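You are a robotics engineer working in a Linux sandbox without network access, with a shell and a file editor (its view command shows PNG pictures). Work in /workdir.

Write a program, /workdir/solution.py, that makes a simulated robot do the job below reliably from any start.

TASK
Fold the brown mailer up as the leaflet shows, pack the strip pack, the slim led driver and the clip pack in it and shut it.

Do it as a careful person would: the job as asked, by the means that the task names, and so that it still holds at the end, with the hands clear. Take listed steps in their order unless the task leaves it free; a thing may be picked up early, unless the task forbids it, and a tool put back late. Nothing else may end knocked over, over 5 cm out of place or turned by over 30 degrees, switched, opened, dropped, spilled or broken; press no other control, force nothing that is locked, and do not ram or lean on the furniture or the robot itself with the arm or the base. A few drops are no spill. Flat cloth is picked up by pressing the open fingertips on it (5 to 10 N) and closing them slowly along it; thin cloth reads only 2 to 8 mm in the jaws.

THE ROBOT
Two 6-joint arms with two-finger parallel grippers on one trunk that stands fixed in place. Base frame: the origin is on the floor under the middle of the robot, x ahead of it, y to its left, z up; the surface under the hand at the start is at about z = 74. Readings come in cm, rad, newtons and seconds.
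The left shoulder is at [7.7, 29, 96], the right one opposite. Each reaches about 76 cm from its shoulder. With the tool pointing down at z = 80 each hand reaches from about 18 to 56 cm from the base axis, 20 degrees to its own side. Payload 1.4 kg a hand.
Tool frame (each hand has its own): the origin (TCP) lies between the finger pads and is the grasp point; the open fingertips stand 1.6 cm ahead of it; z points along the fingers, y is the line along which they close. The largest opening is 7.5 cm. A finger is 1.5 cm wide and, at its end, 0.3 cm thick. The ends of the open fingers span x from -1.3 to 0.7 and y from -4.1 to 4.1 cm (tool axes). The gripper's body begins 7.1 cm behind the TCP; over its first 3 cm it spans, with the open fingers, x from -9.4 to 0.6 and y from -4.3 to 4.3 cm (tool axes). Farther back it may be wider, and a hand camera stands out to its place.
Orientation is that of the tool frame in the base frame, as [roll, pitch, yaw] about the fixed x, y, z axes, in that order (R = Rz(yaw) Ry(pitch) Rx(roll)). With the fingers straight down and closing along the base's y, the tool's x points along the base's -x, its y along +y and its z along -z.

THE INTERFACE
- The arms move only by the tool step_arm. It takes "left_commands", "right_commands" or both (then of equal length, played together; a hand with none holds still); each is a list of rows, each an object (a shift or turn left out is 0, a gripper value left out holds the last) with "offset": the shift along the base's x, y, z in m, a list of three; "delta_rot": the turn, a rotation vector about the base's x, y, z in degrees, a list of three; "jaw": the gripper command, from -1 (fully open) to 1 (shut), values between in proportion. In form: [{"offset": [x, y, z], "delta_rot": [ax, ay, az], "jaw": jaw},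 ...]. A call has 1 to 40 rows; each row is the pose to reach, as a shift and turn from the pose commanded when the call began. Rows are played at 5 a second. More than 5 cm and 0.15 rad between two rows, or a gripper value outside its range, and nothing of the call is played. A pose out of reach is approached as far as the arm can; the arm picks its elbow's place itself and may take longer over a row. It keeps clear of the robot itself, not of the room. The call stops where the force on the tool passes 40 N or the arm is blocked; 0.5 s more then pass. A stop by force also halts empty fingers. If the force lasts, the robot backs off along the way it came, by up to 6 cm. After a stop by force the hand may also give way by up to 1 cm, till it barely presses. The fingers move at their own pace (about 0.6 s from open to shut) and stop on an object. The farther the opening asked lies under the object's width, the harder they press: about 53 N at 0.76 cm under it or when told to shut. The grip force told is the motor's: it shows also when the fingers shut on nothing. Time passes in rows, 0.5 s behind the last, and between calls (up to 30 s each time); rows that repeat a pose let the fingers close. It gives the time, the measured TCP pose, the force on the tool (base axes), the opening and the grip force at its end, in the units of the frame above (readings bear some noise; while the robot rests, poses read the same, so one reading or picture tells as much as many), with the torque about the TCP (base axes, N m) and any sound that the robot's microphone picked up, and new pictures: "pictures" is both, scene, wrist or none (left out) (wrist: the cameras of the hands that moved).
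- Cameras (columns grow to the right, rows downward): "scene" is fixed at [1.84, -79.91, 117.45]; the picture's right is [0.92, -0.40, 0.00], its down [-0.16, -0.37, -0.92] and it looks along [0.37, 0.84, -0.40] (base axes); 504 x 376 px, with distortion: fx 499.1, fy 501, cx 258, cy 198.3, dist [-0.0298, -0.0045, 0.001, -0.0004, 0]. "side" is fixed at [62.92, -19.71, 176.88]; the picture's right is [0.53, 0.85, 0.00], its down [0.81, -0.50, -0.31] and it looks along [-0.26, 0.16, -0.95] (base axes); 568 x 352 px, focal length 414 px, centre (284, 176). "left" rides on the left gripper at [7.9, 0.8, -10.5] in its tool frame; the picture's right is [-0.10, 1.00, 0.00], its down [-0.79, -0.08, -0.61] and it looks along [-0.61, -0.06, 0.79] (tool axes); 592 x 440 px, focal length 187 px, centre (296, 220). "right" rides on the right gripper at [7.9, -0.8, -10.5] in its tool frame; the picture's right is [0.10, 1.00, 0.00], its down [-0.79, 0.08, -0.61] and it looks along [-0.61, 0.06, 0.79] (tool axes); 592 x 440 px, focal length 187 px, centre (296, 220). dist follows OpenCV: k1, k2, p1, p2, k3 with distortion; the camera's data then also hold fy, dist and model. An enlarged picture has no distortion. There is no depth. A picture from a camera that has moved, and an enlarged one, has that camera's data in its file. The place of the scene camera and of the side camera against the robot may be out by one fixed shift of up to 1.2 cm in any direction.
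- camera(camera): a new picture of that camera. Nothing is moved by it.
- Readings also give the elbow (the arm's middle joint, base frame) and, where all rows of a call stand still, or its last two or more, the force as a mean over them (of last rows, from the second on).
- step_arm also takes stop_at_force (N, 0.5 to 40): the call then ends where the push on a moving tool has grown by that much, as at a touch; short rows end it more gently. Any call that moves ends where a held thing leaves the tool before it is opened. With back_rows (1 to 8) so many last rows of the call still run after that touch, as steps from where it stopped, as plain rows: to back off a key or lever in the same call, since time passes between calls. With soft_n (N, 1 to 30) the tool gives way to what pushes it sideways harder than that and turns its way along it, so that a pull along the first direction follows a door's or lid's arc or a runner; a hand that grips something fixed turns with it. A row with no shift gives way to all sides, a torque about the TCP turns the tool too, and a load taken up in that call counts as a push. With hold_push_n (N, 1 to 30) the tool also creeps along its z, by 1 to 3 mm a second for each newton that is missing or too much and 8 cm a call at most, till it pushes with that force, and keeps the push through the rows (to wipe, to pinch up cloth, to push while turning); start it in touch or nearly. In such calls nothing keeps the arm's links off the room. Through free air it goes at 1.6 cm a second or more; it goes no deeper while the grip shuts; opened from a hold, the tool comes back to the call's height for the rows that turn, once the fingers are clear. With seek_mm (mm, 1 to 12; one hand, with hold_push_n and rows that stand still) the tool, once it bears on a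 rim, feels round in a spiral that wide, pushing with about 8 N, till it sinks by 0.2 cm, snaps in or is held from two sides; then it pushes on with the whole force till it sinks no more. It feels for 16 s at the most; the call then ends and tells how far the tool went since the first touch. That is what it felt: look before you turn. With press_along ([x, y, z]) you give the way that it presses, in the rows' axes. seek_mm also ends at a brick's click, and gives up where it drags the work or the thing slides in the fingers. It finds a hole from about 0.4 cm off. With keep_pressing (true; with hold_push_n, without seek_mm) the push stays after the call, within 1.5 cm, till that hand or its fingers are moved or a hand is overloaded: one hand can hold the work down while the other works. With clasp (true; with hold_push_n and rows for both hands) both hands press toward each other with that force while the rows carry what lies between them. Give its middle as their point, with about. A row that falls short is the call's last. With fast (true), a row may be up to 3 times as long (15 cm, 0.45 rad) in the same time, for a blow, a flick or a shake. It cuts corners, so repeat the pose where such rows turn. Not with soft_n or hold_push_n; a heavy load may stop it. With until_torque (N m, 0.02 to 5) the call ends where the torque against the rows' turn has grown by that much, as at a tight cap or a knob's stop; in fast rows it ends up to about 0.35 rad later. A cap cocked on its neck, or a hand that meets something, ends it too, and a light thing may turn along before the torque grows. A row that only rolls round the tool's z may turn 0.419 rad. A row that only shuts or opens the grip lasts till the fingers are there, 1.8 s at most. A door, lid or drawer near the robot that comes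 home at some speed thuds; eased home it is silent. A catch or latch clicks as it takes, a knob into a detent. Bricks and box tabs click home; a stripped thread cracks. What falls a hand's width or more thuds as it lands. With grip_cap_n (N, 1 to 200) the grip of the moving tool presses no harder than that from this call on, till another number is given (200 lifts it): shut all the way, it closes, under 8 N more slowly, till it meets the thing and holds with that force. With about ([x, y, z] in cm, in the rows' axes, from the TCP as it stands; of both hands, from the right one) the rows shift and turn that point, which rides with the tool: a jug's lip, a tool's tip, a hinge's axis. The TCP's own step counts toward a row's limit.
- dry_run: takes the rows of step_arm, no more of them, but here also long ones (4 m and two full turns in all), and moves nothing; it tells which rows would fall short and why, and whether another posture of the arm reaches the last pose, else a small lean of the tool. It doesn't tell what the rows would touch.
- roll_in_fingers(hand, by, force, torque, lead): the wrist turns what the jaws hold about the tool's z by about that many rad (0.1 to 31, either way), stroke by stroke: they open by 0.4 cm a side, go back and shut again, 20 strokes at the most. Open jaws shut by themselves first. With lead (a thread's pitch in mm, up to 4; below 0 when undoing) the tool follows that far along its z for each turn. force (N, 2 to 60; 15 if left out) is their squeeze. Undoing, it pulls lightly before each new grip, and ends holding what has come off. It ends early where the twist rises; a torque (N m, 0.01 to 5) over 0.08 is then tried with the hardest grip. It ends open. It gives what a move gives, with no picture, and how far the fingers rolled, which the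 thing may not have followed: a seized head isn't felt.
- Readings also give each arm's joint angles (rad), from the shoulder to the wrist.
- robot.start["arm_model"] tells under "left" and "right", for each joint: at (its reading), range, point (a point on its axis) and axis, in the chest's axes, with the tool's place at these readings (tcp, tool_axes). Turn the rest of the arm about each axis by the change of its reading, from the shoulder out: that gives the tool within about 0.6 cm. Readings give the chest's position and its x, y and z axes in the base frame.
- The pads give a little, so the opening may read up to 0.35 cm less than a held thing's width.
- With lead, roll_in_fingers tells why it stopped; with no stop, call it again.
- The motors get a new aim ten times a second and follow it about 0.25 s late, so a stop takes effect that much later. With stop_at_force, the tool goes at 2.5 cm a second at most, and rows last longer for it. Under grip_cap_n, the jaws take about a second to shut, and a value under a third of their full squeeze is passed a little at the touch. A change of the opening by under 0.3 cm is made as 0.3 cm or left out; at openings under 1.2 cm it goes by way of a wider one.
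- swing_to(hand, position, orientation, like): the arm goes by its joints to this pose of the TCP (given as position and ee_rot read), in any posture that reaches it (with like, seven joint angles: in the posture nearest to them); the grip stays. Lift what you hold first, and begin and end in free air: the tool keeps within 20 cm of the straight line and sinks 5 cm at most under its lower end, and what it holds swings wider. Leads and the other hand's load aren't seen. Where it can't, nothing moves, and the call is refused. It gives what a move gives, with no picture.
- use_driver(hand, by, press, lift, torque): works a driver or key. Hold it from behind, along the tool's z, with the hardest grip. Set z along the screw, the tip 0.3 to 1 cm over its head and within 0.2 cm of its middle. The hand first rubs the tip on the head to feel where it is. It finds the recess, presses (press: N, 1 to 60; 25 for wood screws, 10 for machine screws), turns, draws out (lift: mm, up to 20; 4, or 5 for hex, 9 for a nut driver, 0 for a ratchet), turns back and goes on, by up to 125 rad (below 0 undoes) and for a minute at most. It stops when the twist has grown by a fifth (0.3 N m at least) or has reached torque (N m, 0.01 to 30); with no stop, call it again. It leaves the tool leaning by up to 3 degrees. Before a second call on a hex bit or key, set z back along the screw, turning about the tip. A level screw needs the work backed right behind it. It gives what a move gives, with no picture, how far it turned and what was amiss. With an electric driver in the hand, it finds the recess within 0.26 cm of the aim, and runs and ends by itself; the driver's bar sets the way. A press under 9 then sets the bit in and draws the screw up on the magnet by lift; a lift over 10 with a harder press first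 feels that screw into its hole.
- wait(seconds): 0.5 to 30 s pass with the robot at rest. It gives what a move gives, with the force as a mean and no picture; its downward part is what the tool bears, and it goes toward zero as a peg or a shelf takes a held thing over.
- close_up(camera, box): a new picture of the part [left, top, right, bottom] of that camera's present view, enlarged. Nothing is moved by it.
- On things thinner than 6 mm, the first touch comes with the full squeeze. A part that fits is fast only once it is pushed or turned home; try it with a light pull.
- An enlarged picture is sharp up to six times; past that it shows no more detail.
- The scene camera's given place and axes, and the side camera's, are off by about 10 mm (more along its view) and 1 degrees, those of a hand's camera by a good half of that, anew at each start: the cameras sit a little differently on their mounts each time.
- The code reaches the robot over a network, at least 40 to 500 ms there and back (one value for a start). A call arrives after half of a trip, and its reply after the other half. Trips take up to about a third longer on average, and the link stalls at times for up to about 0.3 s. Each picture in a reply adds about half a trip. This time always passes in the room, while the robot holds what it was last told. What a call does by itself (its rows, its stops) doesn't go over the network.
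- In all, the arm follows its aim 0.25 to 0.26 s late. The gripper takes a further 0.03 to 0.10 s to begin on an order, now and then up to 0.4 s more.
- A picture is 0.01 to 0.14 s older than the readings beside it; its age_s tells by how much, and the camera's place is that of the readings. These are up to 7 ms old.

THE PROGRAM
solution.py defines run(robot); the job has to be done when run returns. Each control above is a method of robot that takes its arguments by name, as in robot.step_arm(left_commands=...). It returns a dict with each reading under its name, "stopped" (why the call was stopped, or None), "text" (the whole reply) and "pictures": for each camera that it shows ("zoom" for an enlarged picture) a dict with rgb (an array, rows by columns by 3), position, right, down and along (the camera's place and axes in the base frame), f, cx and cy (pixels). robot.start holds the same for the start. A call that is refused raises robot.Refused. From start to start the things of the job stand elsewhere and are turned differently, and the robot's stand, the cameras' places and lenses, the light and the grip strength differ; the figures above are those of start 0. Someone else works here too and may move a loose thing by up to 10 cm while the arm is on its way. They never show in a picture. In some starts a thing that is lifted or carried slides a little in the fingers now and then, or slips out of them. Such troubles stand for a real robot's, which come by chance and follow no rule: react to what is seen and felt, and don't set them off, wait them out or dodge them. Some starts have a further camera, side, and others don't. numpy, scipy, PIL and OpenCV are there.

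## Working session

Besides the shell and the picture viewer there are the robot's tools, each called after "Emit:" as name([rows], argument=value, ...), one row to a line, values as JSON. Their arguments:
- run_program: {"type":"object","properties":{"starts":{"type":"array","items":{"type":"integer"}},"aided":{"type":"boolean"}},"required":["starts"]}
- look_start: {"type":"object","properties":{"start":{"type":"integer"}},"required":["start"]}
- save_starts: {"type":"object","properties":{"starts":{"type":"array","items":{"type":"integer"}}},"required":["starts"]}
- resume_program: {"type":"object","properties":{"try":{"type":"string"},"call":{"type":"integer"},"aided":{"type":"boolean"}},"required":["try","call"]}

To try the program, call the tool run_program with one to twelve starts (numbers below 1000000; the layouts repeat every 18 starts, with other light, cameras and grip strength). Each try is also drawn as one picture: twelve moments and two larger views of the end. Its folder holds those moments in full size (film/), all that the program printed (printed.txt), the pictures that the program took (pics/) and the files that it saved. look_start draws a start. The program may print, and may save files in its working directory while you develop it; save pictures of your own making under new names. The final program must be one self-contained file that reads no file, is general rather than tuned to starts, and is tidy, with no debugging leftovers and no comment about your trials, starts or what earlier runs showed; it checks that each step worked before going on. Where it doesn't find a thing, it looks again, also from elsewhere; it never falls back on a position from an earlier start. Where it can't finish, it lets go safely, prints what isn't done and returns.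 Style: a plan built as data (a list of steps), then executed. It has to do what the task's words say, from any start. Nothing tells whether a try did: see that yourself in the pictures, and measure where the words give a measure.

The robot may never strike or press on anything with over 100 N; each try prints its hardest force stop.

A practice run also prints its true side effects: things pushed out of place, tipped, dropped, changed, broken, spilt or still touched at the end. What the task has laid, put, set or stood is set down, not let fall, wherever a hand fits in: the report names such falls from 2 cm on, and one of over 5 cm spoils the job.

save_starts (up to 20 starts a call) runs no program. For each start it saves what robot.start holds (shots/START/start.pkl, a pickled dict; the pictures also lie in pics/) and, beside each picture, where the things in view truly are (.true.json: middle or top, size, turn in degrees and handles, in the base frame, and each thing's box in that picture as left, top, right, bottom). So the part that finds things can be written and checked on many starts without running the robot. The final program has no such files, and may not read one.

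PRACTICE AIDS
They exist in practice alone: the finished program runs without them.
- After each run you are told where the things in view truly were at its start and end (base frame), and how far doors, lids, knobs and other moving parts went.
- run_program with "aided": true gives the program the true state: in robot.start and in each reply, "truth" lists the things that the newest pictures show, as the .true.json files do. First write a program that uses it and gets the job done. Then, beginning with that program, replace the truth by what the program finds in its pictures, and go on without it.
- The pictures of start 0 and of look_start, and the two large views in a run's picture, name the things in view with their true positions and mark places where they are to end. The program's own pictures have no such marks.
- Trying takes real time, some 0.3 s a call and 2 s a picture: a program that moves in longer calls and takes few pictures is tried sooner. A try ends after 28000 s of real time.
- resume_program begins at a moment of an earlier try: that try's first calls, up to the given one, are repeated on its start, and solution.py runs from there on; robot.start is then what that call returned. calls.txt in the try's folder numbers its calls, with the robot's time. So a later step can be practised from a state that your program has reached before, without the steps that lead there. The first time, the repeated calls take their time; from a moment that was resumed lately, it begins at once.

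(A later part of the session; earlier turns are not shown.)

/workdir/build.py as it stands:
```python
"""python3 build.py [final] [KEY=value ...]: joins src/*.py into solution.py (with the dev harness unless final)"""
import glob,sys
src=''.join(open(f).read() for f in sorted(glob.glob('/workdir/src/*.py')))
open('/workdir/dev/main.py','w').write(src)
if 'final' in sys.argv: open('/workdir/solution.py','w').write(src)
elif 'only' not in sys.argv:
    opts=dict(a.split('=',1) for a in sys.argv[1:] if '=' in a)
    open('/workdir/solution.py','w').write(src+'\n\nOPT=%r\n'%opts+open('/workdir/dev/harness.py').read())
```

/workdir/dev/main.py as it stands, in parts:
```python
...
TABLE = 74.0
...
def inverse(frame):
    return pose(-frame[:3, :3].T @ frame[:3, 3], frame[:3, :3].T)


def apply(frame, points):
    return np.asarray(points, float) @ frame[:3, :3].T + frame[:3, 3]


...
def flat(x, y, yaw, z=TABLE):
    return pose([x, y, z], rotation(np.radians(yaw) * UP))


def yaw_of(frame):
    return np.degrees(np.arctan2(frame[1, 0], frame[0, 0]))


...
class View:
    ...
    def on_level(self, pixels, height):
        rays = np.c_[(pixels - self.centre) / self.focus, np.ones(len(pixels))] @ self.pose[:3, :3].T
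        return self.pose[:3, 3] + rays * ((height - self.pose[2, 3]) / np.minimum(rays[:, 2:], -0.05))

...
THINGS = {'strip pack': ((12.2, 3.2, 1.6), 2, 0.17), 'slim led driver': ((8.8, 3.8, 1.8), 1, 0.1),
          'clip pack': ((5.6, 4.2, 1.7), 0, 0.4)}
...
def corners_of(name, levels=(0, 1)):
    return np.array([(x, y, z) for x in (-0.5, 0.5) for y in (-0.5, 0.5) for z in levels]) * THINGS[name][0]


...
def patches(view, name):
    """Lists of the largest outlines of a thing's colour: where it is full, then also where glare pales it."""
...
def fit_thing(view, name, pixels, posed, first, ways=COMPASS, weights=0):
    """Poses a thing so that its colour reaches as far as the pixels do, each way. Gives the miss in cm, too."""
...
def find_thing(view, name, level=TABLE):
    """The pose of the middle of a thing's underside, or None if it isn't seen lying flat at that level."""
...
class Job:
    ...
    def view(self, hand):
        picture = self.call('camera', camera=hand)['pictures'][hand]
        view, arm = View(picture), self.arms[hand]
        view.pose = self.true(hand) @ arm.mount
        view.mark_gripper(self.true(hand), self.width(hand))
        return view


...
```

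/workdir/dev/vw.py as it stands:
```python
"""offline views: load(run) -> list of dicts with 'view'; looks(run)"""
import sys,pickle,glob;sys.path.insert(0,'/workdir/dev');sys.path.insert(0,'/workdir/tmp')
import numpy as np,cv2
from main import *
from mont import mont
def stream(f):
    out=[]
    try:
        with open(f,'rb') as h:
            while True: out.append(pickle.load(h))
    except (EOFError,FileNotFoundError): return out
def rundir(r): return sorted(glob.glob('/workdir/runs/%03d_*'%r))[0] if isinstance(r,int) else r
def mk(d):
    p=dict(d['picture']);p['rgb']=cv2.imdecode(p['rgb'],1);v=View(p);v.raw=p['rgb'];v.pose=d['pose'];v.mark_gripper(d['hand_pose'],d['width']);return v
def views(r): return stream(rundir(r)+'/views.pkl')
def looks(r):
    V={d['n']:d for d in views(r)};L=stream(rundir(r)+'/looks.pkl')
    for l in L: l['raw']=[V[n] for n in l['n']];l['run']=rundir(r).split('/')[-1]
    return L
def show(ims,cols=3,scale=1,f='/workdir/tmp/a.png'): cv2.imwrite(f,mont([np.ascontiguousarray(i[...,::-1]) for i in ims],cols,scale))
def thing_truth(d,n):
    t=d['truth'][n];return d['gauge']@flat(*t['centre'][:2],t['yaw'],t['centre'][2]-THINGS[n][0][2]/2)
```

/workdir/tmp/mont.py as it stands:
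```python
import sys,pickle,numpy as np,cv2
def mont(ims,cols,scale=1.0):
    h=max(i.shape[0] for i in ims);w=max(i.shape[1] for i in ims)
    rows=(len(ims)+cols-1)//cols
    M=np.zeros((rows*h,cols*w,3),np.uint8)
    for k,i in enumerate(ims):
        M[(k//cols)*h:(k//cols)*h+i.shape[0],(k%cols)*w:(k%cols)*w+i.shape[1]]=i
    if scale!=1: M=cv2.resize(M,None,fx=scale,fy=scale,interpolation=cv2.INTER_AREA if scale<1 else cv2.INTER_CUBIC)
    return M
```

```bash
cd /workdir && for r in runs/084_* runs/090_*; do echo "$r: $(grep -E "take_back_ear:[0-9]+ [LR]\[[78]\.[0-9] [23]\.[0-9] -?0" $r/log.txt | sed -E 's/.*[LR]\[\S+ \S+ (\S+)\] lag\[\S+ \S+ (\S+)\] F\[\S+ \S+ (\S+)\].*/z\1,lag\2,F\3/' | head -5| tr '\n' ' ')"; done; ./F 090_start29 "raise the back" zzzz 170 | head -50
```

```text
runs/084_start13: z0.1,lag0.8,F17 
runs/084_start15: z0.1,lag0.8,F16 
runs/084_start17: z0.2,lag0.9,F23 
runs/084_start21: z0.2,lag0.9,F19 z0.2,lag0.9,F19 z0.2,lag0.9,F16 
runs/084_start22: z0.2,lag0.9,F31 z0.2,lag0.9,F30 
runs/084_start24: z0.1,lag0.8,F19 
runs/084_start25: z0.1,lag0.8,F21 z0.0,lag0.7,F22 
runs/084_start27: z-0.1,lag0.6,F29 z-0.0,lag0.7,F29 z-0.0,lag0.7,F29 z0.0,lag0.7,F28 
runs/090_start18: z0.3,lag1.0,F20 
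runs/090_start19: z0.1,lag0.8,F13 z0.1,lag0.8,F11 
runs/090_start20: z0.1,lag0.8,F16 
runs/090_start23: z0.3,lag1.0,F15 z0.3,lag1.0,F15 
runs/090_start26: z0.2,lag0.9,F21 
runs/090_start27: z0.1,lag0.8,F29 
runs/090_start28: z0.2,lag0.9,F20 z0.2,lag0.9,F18 
runs/090_start29: z0.3,lag1.0,F12 z0.3,lag1.0,F11 z0.3,lag1.0,F12 z0.3,lag1.0,F10 
runs/090_start30: z0.2,lag0.9,F20 
runs/090_start32: z-0.0,lag0.7,F29 z0.0,lag0.7,F18 z0.0,lag0.7,F19 z0.1,lag0.8,F19 z0.1,lag0.8,F18 
=== call 120, 164 s: raise the back wall
#121 168s take_back_ear:1073 R[9.4 17.0 4.4] lag[0.1 0.2 -0.0] F[-6 -0 1] w2.98 L[8.1 3.4 10.6] lag[0.1 0.4 0.6] F[-2 1 1] w0.00 
  LOOK look:1067 0.4s err[-0.14 0.04 -0.08] Rbe 1/0 
#124 172s take_back_ear:1076 L[8.0 3.3 0.3] lag[0.0 0.3 1.0] F[-8 4 12] w0.00 
#125 174s pry_ear:1035 R[9.3 14.1 1.3] lag[0.0 -0.1 0.3] F[-1 -0 1] w3.98 
#126 176s pry_ear:1038 R[9.3 14.0 0.4] lag[0.0 -0.2 0.2] F[0 -0 1] w3.98 
#127 176s pry_ear:1038 R[9.3 14.1 0.3] lag[0.0 -0.1 0.3] F[-3 1 4] w3.98 
#128 178s pry_ear:1038 R[9.3 14.0 0.2] lag[-0.0 -0.2 0.5] F[5 -0 6] w3.98 
#129 181s pry_ear:1042 R[9.5 12.2 0.4] lag[-0.1 2.0 -0.4] F[5 4 3] w4.03g3 
#130 184s pry_ear:1046 R[9.8 8.1 4.6] lag[0.1 -0.2 0.2] F[-6 2 -0] w3.98 box[0.1 0.6 -0.3] 
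#131 187s pry_ear:1047 R[9.2 12.8 3.8] F[5 -2 -1] w3.98 box[0.1 0.6 -0.3] 
#132 188s take_back_ear:1080 R[9.3 16.9 4.6] F[3 -0 1] w2.98 box[0.1 0.6 -0.3] 
  LOOK look:1067 0.3s err[-0.14 0.08 -0.26] Rbe 1/0 
#135 191s take_back_ear:1083 L[7.9 3.3 10.9] lag[-0.1 0.2 -0.4] F[2 -2 -3] w0.00 
#136 192s take_back_ear:1073 R[9.3 16.9 4.5] F[-3 1 2] w2.98 L[8.0 3.2 10.3] lag[-0.0 0.2 0.3] F[-5 2 1] w0.00 
  LOOK look:1067 0.4s err[-0.18 -0.02 -0.21] Rbe 1/0 
#139 195s take_back_ear:1076 L[7.8 3.3 0.3] lag[-0.2 0.3 1.0] F[-3 0 11] w0.00 
#140 198s pry_ear:1035 R[9.2 14.2 1.2] lag[-0.1 -0.0 0.2] F[0 1 2] w3.98 
#141 199s pry_ear:1038 R[9.2 14.2 0.3] F[-4 1 2] w3.98 
#142 200s pry_ear:1038 R[9.2 14.2 0.3] lag[-0.1 -0.1 0.3] F[-4 2 3] w3.98 
#143 201s pry_ear:1038 R[9.2 14.2 0.2] lag[-0.1 -0.0 0.5] F[-3 2 6] w3.98 
#144 204s pry_ear:1042 R[9.4 11.9 0.4] lag[-0.2 2.0 -0.5] F[-1 6 2] w4.03g2 
#145 208s pry_ear:1046 R[9.8 7.7 4.6] lag[0.1 -0.2 0.2] F[-6 2 -0] w3.98 box[0.2 1.1 0.3] 
#146 210s pry_ear:1047 R[9.0 12.5 3.8] lag[-0.3 -0.1 -0.1] F[4 -1 -1] w3.98 box[0.2 1.1 0.3] 
#147 212s take_back_ear:1080 R[9.3 16.8 4.5] F[1 -1 1] w2.98 box[0.2 1.1 0.3] 
  LOOK look:1067 0.3s err[-0.05 0.11 -0.04] Rbe 1/0 
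#150 214s take_back_ear:1083 L[7.7 2.8 11.1] lag[-0.3 0.2 -0.2] F[-1 1 -2] w0.00 
#151 215s take_back_ear:1073 R[9.3 16.8 4.4] F[-6 -0 2] w2.98 L[7.8 3.3 10.3] lag[-0.2 0.3 0.3] F[3 -1 0] w0.00 
  LOOK look:1067 0.4s err[-0.17 -0.02 -0.09] Rbe 1/0 
#154 218s take_back_ear:1076 L[8.0 3.3 0.3] lag[-0.0 0.3 1.0] F[-7 3 12] w0.00 
#155 221s pry_ear:1035 R[9.2 14.1 1.2] F[1 0 1] w3.98 
#156 222s pry_ear:1038 R[9.3 14.1 0.3] F[7 -1 4] w3.98 
#157 223s pry_ear:1038 R[9.3 14.1 0.3] lag[-0.0 -0.1 0.3] F[-5 0 4] w3.98 
#158 224s pry_ear:1038 R[9.2 14.1 0.2] lag[-0.1 -0.1 0.5] F[5 -2 7] w3.98 
#159 227s pry_ear:1042 R[9.4 12.1 0.4] lag[-0.1 1.6 -0.3] F[-5 6 1] w4.03g2 
#160 231s pry_ear:1046 R[9.8 8.4 4.6] lag[0.2 -0.1 0.1] F[-8 2 1] w3.98 box[0.1 0.5 0.6] 
#161 233s pry_ear:1047 R[9.2 12.8 3.7] lag[-0.1 -0.1 -0.2] F[5 -2 -0] w3.98 box[0.1 0.5 0.6] 
#162 235s take_back_ear:1080 R[9.3 16.8 4.2] lag[-0.0 -0.0 -0.2] F[5 1 -2] w2.98 box[0.1 0.5 0.6] 
  LOOK look:1067 0.3s err[-0.19 0.02 -0.13] Rbe 1/0 
#165 237s take_back_ear:1083 L[8.0 3.3 11.1] lag[-0.0 0.3 -0.2] F[1 -0 -2] w0.00 
#166 238s take_back_ear:1073 R[9.4 16.9 4.4] F[-5 -0 2] w2.98 L[8.0 3.3 10.0] lag[0.0 0.3 -0.0] F[7 -3 -0] w0.00 
  LOOK look:1067 0.4s err[-0.23 -0.04 -0.06] Rbe 1/0 
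#169 242s take_back_ear:1076 L[8.0 3.3 0.3] lag[0.0 0.3 1.0] F[-2 2 10] w0.00 
#170 244s pry_ear:1035 R[9.3 14.1 1.2] lag[-0.0 -0.2 0.2] F[-2 -0 2] w3.98 
#171 246s pry_ear:1038 R[9.2 14.1 0.4] lag[-0.1 -0.1 0.2] F[-5 2 0] w3.98 
#172 247s pry_ear:1038 R[9.2 14.1 0.3] lag[-0.1 -0.1 0.3] F[-6 2 2] w3.98 
#173 248s pry_ear:1038 R[9.2 14.1 0.3] lag[-0.1 -0.1 0.5] F[-2 -0 5] w3.98 
#174 249s pry_ear:1038 R[9.2 14.1 0.2] lag[-0.1 -0.1 0.7] F[1 -1 7] w3.98 
#175 252s pry_ear:1042 R[9.6 11.6 0.5] lag[0.0 2.1 -0.5] F[6 5 4] w4.03g2 box[-0.0 0.5 0.2] 
#176 255s pry_ear:1047 R[9.2 13.8 3.8] F[6 -2 -0] w3.98 box[-0.0 0.5 0.2] 
```

```bash
cd /workdir && ./F 090_start29 "set the strip" "raise the back" 200 | head -60; cat S; ./S x 90 2>/dev/null | cut -c1-250 | head -40
```

```text
=== call 53, 69 s: set the strip pack aside
#54 70s survey:1400 R[3.1 38.8 18.1] F[-2 -1 -2] w7.50 
#56 72s survey:1400 R[-5.6 39.6 18.0] lag[0.2 -0.1 -0.0] F[4 1 0] w7.50 
#59 76s pick:1500 R[20.7 33.8 6.6] F[-4 0 1] w7.50 
#61 78s pick:1504 R[22.6 34.7 3.7] F[-6 -0 1] w5.60 
#62 80s pick:1505 R[25.3 35.6 0.9] F[-5 0 1] w5.60 
#63 83s pick:1507 R[25.2 35.6 0.7] F[-2 -0 1] w3.12g16 
#64 85s set_aside:1577 R[25.1 35.5 3.5] lag[-0.1 -0.1 -0.2] F[-5 -1 -1] w3.12g15 st[66.2 -40.0 77.6 -24.0 0.0]
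#65 87s put_down:1525 R[-0.5 36.2 3.4] lag[-0.3 -0.0 -0.2] F[3 0 -2] w3.12g16 st[40.9 -38.4 78.0 0.0 0.0]
#66 90s put_down:1527 R[-0.4 36.1 0.6] lag[-0.2 -0.0 -0.1] F[-1 0 1] w3.12g16 st[41.0 -38.5 75.2 0.0 0.0]
#67 91s put_down:1528/release:1520 R[-0.4 36.2 0.6] lag[-0.2 -0.0 -0.0] F[-1 -0 2] w4.12 st[41.0 -38.5 74.8 0.0 0.0]
#68 92s put_down:1529 R[-1.6 36.4 11.0] F[-0 -1 -3] w4.12 
#69 95s survey:1400 R[3.0 35.8 18.1] F[-6 -2 -2] w7.50 
=== call 71, 96 s: set the slim led driver aside
#72 97s survey:1400 L[-5.2 44.6 18.0] F[-6 -2 -1] w7.50 
#74 99s survey:1400 L[-14.2 43.6 18.0] lag[0.1 -0.2 0.0] F[4 2 1] w7.50 
#77 104s pick:1500 L[9.7 36.7 8.4] F[-4 -1 -0] w7.50 
#79 106s pick:1504 L[10.7 36.3 4.6] F[-8 -2 1] w6.20 
#80 108s pick:1505 L[11.6 35.3 0.8] F[-5 -1 1] w6.20 
#81 112s pick:1507 L[11.6 35.3 0.8] F[-1 -0 1] w3.90g16 
#82 113s set_aside:1577 L[11.7 35.3 3.6] lag[0.0 -0.0 -0.2] F[-5 -1 -1] w3.90g16 sl[58.8 32.2 77.7 102.0 0.0]
#83 117s put_down:1525 L[-7.7 37.5 3.7] lag[0.0 0.0 -0.2] F[6 2 -2] w3.90g16 sl[40.0 36.1 77.6 2.0 1.0]
#84 119s put_down:1527 L[-7.6 37.4 0.9] F[-5 -1 2] w3.90g16 sl[40.1 36.0 74.9 1.0 1.0]
#85 121s put_down:1528/release:1520 L[-7.6 37.4 0.9] F[-1 -0 1] w4.90 
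#86 122s put_down:1529 L[-7.1 37.8 11.5] lag[0.0 0.1 -0.3] F[0 -1 -1] w4.90 
#87 124s survey:1400 L[-4.6 37.7 18.0] F[0 1 -1] w7.50 
=== call 89, 126 s: set the clip pack aside
#90 127s survey:1400 L[-5.6 44.6 18.0] lag[-0.2 -0.2 -0.0] F[3 2 1] w7.50 
#92 128s survey:1400 L[-14.3 43.7 17.9] F[0 1 -0] w7.50 
#95 132s pick:1500 L[-11.7 29.6 8.5] lag[0.0 -0.1 0.3] F[-0 -0 1] w7.50 
#97 133s pick:1504 L[-10.6 30.0 4.6] lag[-0.1 0.0 0.2] F[1 -1 2] w6.60 
#98 136s pick:1505 L[-9.6 30.1 0.5] F[-2 -0 1] w6.60 
#99 139s pick:1507 L[-9.5 30.1 0.6] F[-0 -0 1] w4.15g15 
#100 140s set_aside:1577 L[-9.6 30.1 3.4] lag[-0.1 0.0 -0.2] F[0 -0 -2] w4.15g16 cl[37.4 28.7 77.6 3.0 0.0]
   !! #101 step_arm ['stopped in row 5 (left hand): the held thing left the tool; the commanded pose is now the measured one']
#102 144s put_down:1525 L[-8.4 45.4 3.5] F[-4 -2 1] w0.00 cl[38.6 37.4 76.6 1.0 0.0]
#103 145s put_down:1528/release:1520 L[-8.4 45.4 3.5] F[1 1 -0] w1.00 
#104 147s put_down:1529 L[-9.0 45.3 11.3] lag[0.0 -0.1 -0.2] F[2 0 -1] w1.00 
#105 148s survey:1400 L[-5.5 45.6 18.1] F[-4 -1 -0] w7.45 
#107 150s survey:1400 L[-5.5 44.8 17.9] F[5 2 0] w7.45 
#109 151s survey:1400 L[-14.2 43.9 17.9] F[2 1 0] w7.45 
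#112 155s pick:1500 L[-10.9 38.1 8.4] lag[0.1 0.1 0.2] F[-0 -0 1] w7.45 
#114 156s pick:1504 L[-9.2 38.8 4.4] F[-4 -2 2] w6.55 
   !! #115 step_arm ["stopped in row 3 (left hand): the force on the tool changed by as much as was asked; the commanded pose now lies on the row's line, as far along as the tool got"]
#115 158s pick:1505 L[-8.4 38.7 1.6] F[1 -0 -1] w6.55 sl[40.3 36.3 74.9 0.0 0.0] cl[38.9 36.1 76.6 0.0 0.0]
#116 160s pick:1513/release:1520 L[-8.4 38.7 1.6] F[1 0 -1] w7.45 
#117 162s pick:1514 L[-11.4 38.0 13.1] F[-0 -0 -1] w7.45 
#118 163s survey:1400 L[-5.9 38.6 17.9] F[-5 -2 -2] w7.45 
=== call 120, 164 s: raise the back wall
#!/bin/bash
# short summary of the newest N runs (or of run numbers given after N)
if [ $# -gt 1 ]; then shift; ds=$(for r in "$@"; do ls -d /workdir/runs/$(printf %03d $r)_*/; done); else ds=$(ls -d /workdir/runs/*/ | tail -${1:-1}); fi
for d in $ds; do echo "## $d"; python3 - "$d" <<'P'
import sys,re
L=open(sys.argv[1]+'log.txt').read().split('\n');steps=[];last=None
for l in L:
    m=re.match(r'=== call (\d+), (\d+) s: (.*)',l)
    if m:
        if last: steps.append('%s@%s/%d'%(''.join(w[:3] for w in last[2].split() if w!='the'),last[0],int(m[2])-int(last[1])))
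        last=m.groups()
    elif re.search('STOPPED|CRASH|FIXED|NOTE',l) or '!!' in l and not re.search('click, click|as much as was asked|left the tool|dry_run',l): print(l[:210])
print(' '.join(steps),'| last',last)
P
done
## /workdir/runs/090_start18/
finthi@25/14 setstrpacasi@36/27 setslileddriasi@54/2 setclipacasi@55/34 raibacwal@73/66 crebacwal@105/16 raifrowal@111/46 cenmai@133/6 folrigear@140/29 chahan@150/16 follefear@160/28 holbotwal@170/20 locrigsid@182/47 holrigsid@209/8 loclefsid@215/40 
## /workdir/runs/090_start19/
finthi@25/16 setstrpacasi@36/33 setslileddriasi@55/32 setclipacasi@74/36 raibacwal@93/103 crebacwal@139/18 raifrowal@145/51 cenmai@167/9 folrigear@174/30 chahan@184/18 follefear@194/30 holbotwal@204/23 locrigsid@216/47 holrigsid@243/9 loclefsid@249/4
## /workdir/runs/090_start20/
finthi@25/11 setstrpacasi@32/32 setslileddriasi@51/1 setclipacasi@52/1 raibacwal@53/69 crebacwal@86/17 raifrowal@92/45 cenmai@113/8 folrigear@120/29 chahan@130/17 follefear@140/30 holbotwal@150/20 locrigsid@162/43 holrigsid@188/9 loclefsid@194/42 let
## /workdir/runs/090_start23/
finthi@25/7 setstrpacasi@30/26 setslileddriasi@49/26 setclipacasi@68/29 raibacwal@87/90 crebacwal@135/16 raifrowal@141/45 cenmai@163/6 folrigear@170/28 chahan@180/15 follefear@190/29 holbotwal@200/19 locrigsid@212/38 holrigsid@238/8 loclefsid@244/36 
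## /workdir/runs/090_start26/
finthi@25/14 setstrpacasi@34/28 setslileddriasi@53/1 setclipacasi@54/1 raibacwal@55/69 crebacwal@87/17 raifrowal@93/45 cenmai@114/7 folrigear@121/30 chahan@131/17 follefear@141/29 holbotwal@151/20 locrigsid@163/59 holrigsid@201/8 loclefsid@207/39 let
## /workdir/runs/090_start27/
STOPPED raise the back wall Trouble('a place is out of reach')
finthi@25/13 setstrpacasi@36/1 setslileddriasi@37/28 setclipacasi@56/30 | last ('74', '105', 'raise the back wall')
## /workdir/runs/090_start28/
  LOOK look:1067 0.4s err[-0.07 -0.04 0.10] Rbe 18/33 NOTE 
STOPPED lock the left side Trouble('the left tabs did not click home')
finthi@25/11 setstrpacasi@34/27 setslileddriasi@53/1 setclipacasi@54/2 raibacwal@55/90 crebacwal@103/16 raifrowal@109/43 cenmai@130/7 folrigear@137/28 chahan@147/16 follefear@157/28 holbotwal@167/20 locrigsid@179/39 holrigsid@205/8 | last ('211', '37
## /workdir/runs/090_start29/
   !! #182 step_arm ['stopped in row 3 (right hand): the force on the tool passed its limit at 40 N (the readings are from after the stop); the commanded pose is now the measured one']
STOPPED raise the back wall Trouble('stopped in row 3 (right hand): the force on the tool passed its limit at 40 N (the readings are from after the stop); the commanded pose is now the measured one')
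finthi@25/36 setstrpacasi@53/27 setslileddriasi@71/30 setclipacasi@89/38 | last ('120', '164', 'raise the back wall')
## /workdir/runs/090_start30/
finthi@25/7 setstrpacasi@30/29 setslileddriasi@49/32 setclipacasi@67/30 raibacwal@85/64 crebacwal@117/16 raifrowal@123/52 cenmai@147/7 folrigear@154/27 chahan@164/17 follefear@174/28 holbotwal@184/20 locrigsid@196/39 holrigsid@222/8 loclefsid@228/38 
## /workdir/runs/090_start32/
  LOOK look:1067 0.3s err[-0.44 -0.57 0.66] Lbe 1/0 NOTE 
STOPPED raise the back wall Trouble('the back ear could not be lifted')
finthi@25/13 setstrpacasi@34/31 setslileddriasi@52/31 setclipacasi@71/34 | last ('89', '145', 'raise the back wall')
```

```bash
cd /workdir && cat > tmp/t14.py <<'EOF'
import sys,re,glob; sys.path.insert(0,'/workdir/dev')
from vw import *
def free_z(view,name,place):
    best=None
    for outlines in patches(view,name):
        for pair in combinations_with_replacement(outlines,2):
            pixels=np.concatenate(pair)
            top=view.on_level(pixels,TABLE+1.7)
            if np.linalg.norm(top.mean(0)[:2]-place[:2,3])>3: continue
            m0,s=fit_thing(view,name,pixels,lambda at:flat(*at,TABLE),xyz(place))
            m1,s=fit_thing(view,name,pixels,lambda at:flat(*at,TABLE+1.7),s)
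            m,s=fit_thing(view,name,pixels,lambda at:flat(*at),[*s,TABLE+1])
            if best is None or m<best[0]: best=(m,m0,m1,s[3]-TABLE)
        if best and best[0]<0.22: return best
def xyz(P): return [P[0,3],P[1,3],yaw_of(P)]
res={n:[] for n in THINGS}
for r in sorted(glob.glob('runs/090_*')):
    for d in views(r):
        if 'survey' in d['where'] or 'pick' in d['where']:
            v=mk(d)
            for n in THINGS:
                if n in d['fresh'] and d['width']>7:
                    p=find_thing(v,n)
                    if p is None: continue
                    b=free_z(v,n,p); z=d['truth'][n]['centre'][2]-THINGS[n][0][2]/2-TABLE
                    if b is None: continue
                    res[n].append(b)
                    if z>.5 or b[3]>.8: print(r[5:],d['n'],d['where'],n,'true z %.1f'%z,np.round(b,2))
for n in res: a=np.array(res[n]); print(n,len(a),a.mean(0).round(2),a.std(0).round(2))
EOF
python3 build.py only; python3 tmp/t14.py
```

```text
strip pack 0 nan nan
slim led driver 0 nan nan
clip pack 0 nan nan/workdir/tmp/t14.py:29: RuntimeWarning: Mean of empty slice.
  for n in res: a=np.array(res[n]); print(n,len(a),a.mean(0).round(2),a.std(0).round(2))
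numpy/_core/_methods.py:144: RuntimeWarning: invalid value encountered in scalar divide
  ret = ret.dtype.type(ret / rcount)
numpy/_core/_methods.py:222: RuntimeWarning: Degrees of freedom <= 0 for slice
  ret = _var(a, axis=axis, dtype=dtype, out=out, ddof=ddof,
numpy/_core/_methods.py:180: RuntimeWarning: invalid value encountered in divide
  arrmean = um.true_divide(arrmean, div, out=arrmean,
numpy/_core/_methods.py:214: RuntimeWarning: invalid value encountered in scalar divide
  ret = ret.dtype.type(ret / rcount)
```

```bash
cd /workdir && sed -i "s/if 'survey' in d\['where'\] or 'pick' in d\['where'\]:/if d['title'].startswith(('set the','find the things')):/" tmp/t14.py && python3 tmp/t14.py
```

```text
090_start29 106 h_view:1907 clip pack true z 1.8 [0.08 0.17 0.16 0.86]
090_start29 108 h_view:1907 clip pack true z 1.8 [0.07 0.2  0.14 1.02]
090_start29 110 h_view:1907 clip pack true z 1.8 [0.04 0.07 0.15 0.51]
090_start29 113 h_view:1907 clip pack true z 1.8 [0.04 0.22 0.13 1.07]
090_start29 119 h_view:1907 clip pack true z 1.8 [0.05 0.21 0.07 1.33]
strip pack 42 [ 0.06  0.08  0.42 -0.15] [0.03 0.04 0.07 0.31]
slim led driver 60 [ 0.07  0.13  0.39 -0.77] [0.03 0.04 0.08 0.38]
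clip pack 48 [ 0.07  0.15  0.38 -0.74] [0.03 0.06 0.13 0.8 ]
```

```bash
cd /workdir && cat > tmp/t15.py <<'EOF'
import sys,re,glob; sys.path.insert(0,'/workdir/dev')
from vw import *
def xyz(P): return [P[0,3],P[1,3],yaw_of(P)]
for r in sorted(glob.glob('runs/084_*')+glob.glob('runs/090_*')):
    out=[];last=None
    L=looks(r)
    for d in views(r):
        if d['title'].startswith(('pack','hold the lid')) and 'strip pack' in d['truth']:
            T=d['truth'];m=T['brown mailer'];box=flat(*m['centre'][:2],m['yaw']+90)
            s=''
            for n in THINGS:
                t=T[n];p=inverse(box)@flat(*t['centre'][:2],t['yaw']);
                if abs(p[1,3])<9 and t['centre'][2]<76.5:
                    c=apply(p,corners_of(n))
                    s+='%s u%.1f..%.1f v%.1f y%.0f '%(n[:2],c[:,0].min(),c[:,0].max(),p[1,3],(yaw_of(p)+45)%90-45)
            if s!=last and s: out.append(s); last=s
    print(r[5:]); print('   '+'\n   '.join(out[:2]+out[2:][-2:]))
EOF
python3 tmp/t15.py | cut -c1-130; ./F 090_start23 "pack the strip" "pack the clip" 200 | tail -14
```

```text
084_start13
   st u-0.0..3.4 v0.1 y-1 
   st u-4.5..-0.7 v0.3 y-3 
   st u-4.5..-0.7 v0.2 y-3 cl u-1.0..4.6 v-2.9 y0 
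   st u-4.5..-0.7 v0.2 y-3 sl u0.9..4.8 v3.1 y1 cl u-1.1..4.6 v-3.5 y1 
084_start15
   
084_start17
   st u-0.2..3.2 v0.0 y1 
   st u-4.0..-0.6 v0.0 y-1 
   st u-4.0..-0.6 v0.0 y-1 cl u-0.4..5.2 v-3.1 y-1 
   st u-4.0..-0.6 v0.0 y-1 sl u1.0..5.0 v2.2 y1 cl u-0.3..5.3 v-4.3 y0 
084_start21
   st u-0.7..2.5 v0.3 y0 
   st u-5.3..-0.9 v0.5 y-6 
   st u-5.3..-0.9 v0.5 y-6 cl u-1.0..4.6 v-3.1 y0 
   st u-5.3..-0.9 v0.5 y-6 sl u0.9..4.8 v2.4 y-1 cl u-1.0..4.6 v-4.1 y0 
084_start22
   st u-0.4..3.0 v-0.2 y-1 
   st u-5.0..-0.8 v-0.1 y-5 
   st u-5.0..-0.8 v-0.1 y-5 cl u-0.8..4.8 v-3.2 y0 
   st u-5.0..-0.8 v-0.1 y-5 sl u0.8..4.6 v2.3 y0 cl u-0.7..4.9 v-4.2 y0 
084_start24
   st u-0.2..3.0 v0.1 y0 
   st u-4.9..-1.1 v0.2 y-3 
   st u-4.9..-1.1 v0.2 y-3 cl u-0.5..5.1 v-3.3 y0 
   st u-4.9..-1.1 v0.2 y-3 sl u0.7..4.7 v2.1 y1 cl u-0.5..5.1 v-4.4 y0 
084_start25
   st u-0.4..3.0 v-0.0 y-1 
   st u-4.8..-0.8 v-0.0 y-4 
   st u-4.7..-0.7 v-0.0 y-4 cl u-0.7..4.9 v-3.1 y1 
   st u-4.7..-0.7 v-0.0 y-4 sl u0.9..4.9 v2.6 y1 cl u-0.7..5.0 v-3.9 y1 
084_start27
   
090_start18
   st u0.1..3.5 v-0.1 y1 
   st u-4.4..-0.8 v-0.3 y-2 
   st u-4.4..-0.8 v-0.3 y-2 cl u-0.5..5.2 v-3.2 y1 
   st u-4.4..-0.8 v-0.3 y-2 sl u0.8..4.6 v2.4 y0 cl u-0.5..5.1 v-4.1 y0 
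090_start19
   st u-0.3..3.1 v-0.2 y1 
   st u-4.4..-1.2 v-0.3 y0 
   st u-4.4..-1.2 v-0.3 y0 cl u-0.7..4.9 v-2.8 y0 
   st u-4.4..-1.2 v-0.3 y0 sl u0.6..4.5 v2.2 y1 cl u-0.7..4.9 v-4.4 y0 
090_start20
   st u-0.1..3.1 v-0.0 y-0 
   st u-4.3..-0.7 v0.2 y-2 
   st u-4.3..-0.7 v0.2 y-2 cl u-0.8..4.8 v-3.1 y0 
   st u-4.3..-0.7 v0.2 y-2 sl u0.6..4.5 v2.0 y1 cl u-0.8..4.8 v-4.5 y0 
090_start23
   st u-0.8..2.8 v0.3 y-2 
   st u-5.8..-1.1 v0.4 y-7 
   st u-5.8..-1.1 v0.5 y-7 cl u-0.5..5.1 v-3.2 y0 
   st u-5.8..-1.1 v0.5 y-7 sl u0.8..4.6 v2.1 y0 cl u-0.4..5.2 v-4.4 y0 
090_start26
   st u0.2..3.4 v-0.0 y0 
   st u-4.2..-0.8 v-0.1 y-1 
   st u-4.3..-0.7 v-0.1 y-2 cl u-0.9..4.7 v-2.9 y0 
   st u-4.3..-0.7 v-0.1 y-2 sl u0.7..4.7 v2.6 y1 cl u-0.9..4.7 v-3.9 y0 
090_start27
   
090_start28
   
090_start29
   
090_start30
   st u0.1..3.3 v-0.1 y0 
   st u-4.3..-0.7 v-0.1 y-2 
   st u-4.4..-0.8 v0.0 y-2 cl u-0.6..5.0 v-3.2 y0 
   st u-4.4..-0.8 v0.0 y-2 sl u0.7..4.7 v2.4 y-1 cl u-0.6..5.0 v-4.1 y0 
090_start32
   
#283 464s pick:1504 R[0.9 40.6 4.4] lag[-0.1 -0.2 0.1] F[-1 -1 1] w5.66 
#284 467s pick:1505 R[1.7 40.7 0.5] lag[-0.4 -0.1 0.0] F[-2 0 2] w5.66 
#285 470s pick:1507 R[1.8 40.7 0.5] lag[-0.2 -0.0 -0.0] F[1 0 2] w3.08g19 
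#287 477s put_in:1598 R[-1.1 -0.1 9.2] lag[-0.2 -0.3 -0.1] F[-3 3 -0] w3.08g19 st[39.6 0.7 83.5 86.0 18.0]
#289 482s put_in:1602 R[1.4 0.2 1.3] lag[-0.2 -0.0 -0.0] F[-2 0 4] w3.08g19 st[42.0 0.3 75.5 86.0 18.0]
#290 484s put_in:1604/release:1520 R[1.4 0.2 1.3] lag[-0.2 -0.1 0.0] F[-0 0 1] w4.10 st[42.2 0.3 75.1 85.0 0.0]
#291 486s put_in:1605 R[-1.1 0.0 9.0] lag[-0.2 -0.2 -0.3] F[-0 -0 -2] w4.10 
#292 487s look_into_box:1614 R[-0.2 -4.1 10.0] lag[-0.2 -0.1 0.0] F[-4 5 -1] w6.01 
#294 489s slide_to_front:1625 R[1.3 -0.0 5.7] lag[-0.2 -0.0 -0.3] F[2 -4 -1] w0.00 
#295 493s slide_to_front:1626 R[-0.9 -0.2 0.8] lag[0.2 -0.2 -0.2] F[1 -2 -1] w0.00 st[37.7 0.7 75.1 80.0 0.0]
#296 495s slide_to_front:1627 R[-0.1 -0.1 8.6] lag[-0.1 -0.1 -0.4] F[-2 1 -2] w0.00 
#297 497s look_into_box:1614 R[-0.2 -4.3 9.9] lag[-0.2 -0.3 -0.1] F[-4 5 -1] w5.97 
#299 501s pack:1641 R[-7.0 22.9 20.8] lag[-0.0 -0.1 -0.2] F[3 2 0] w5.97 
=== call 300, 502 s: pack the clip pack
```

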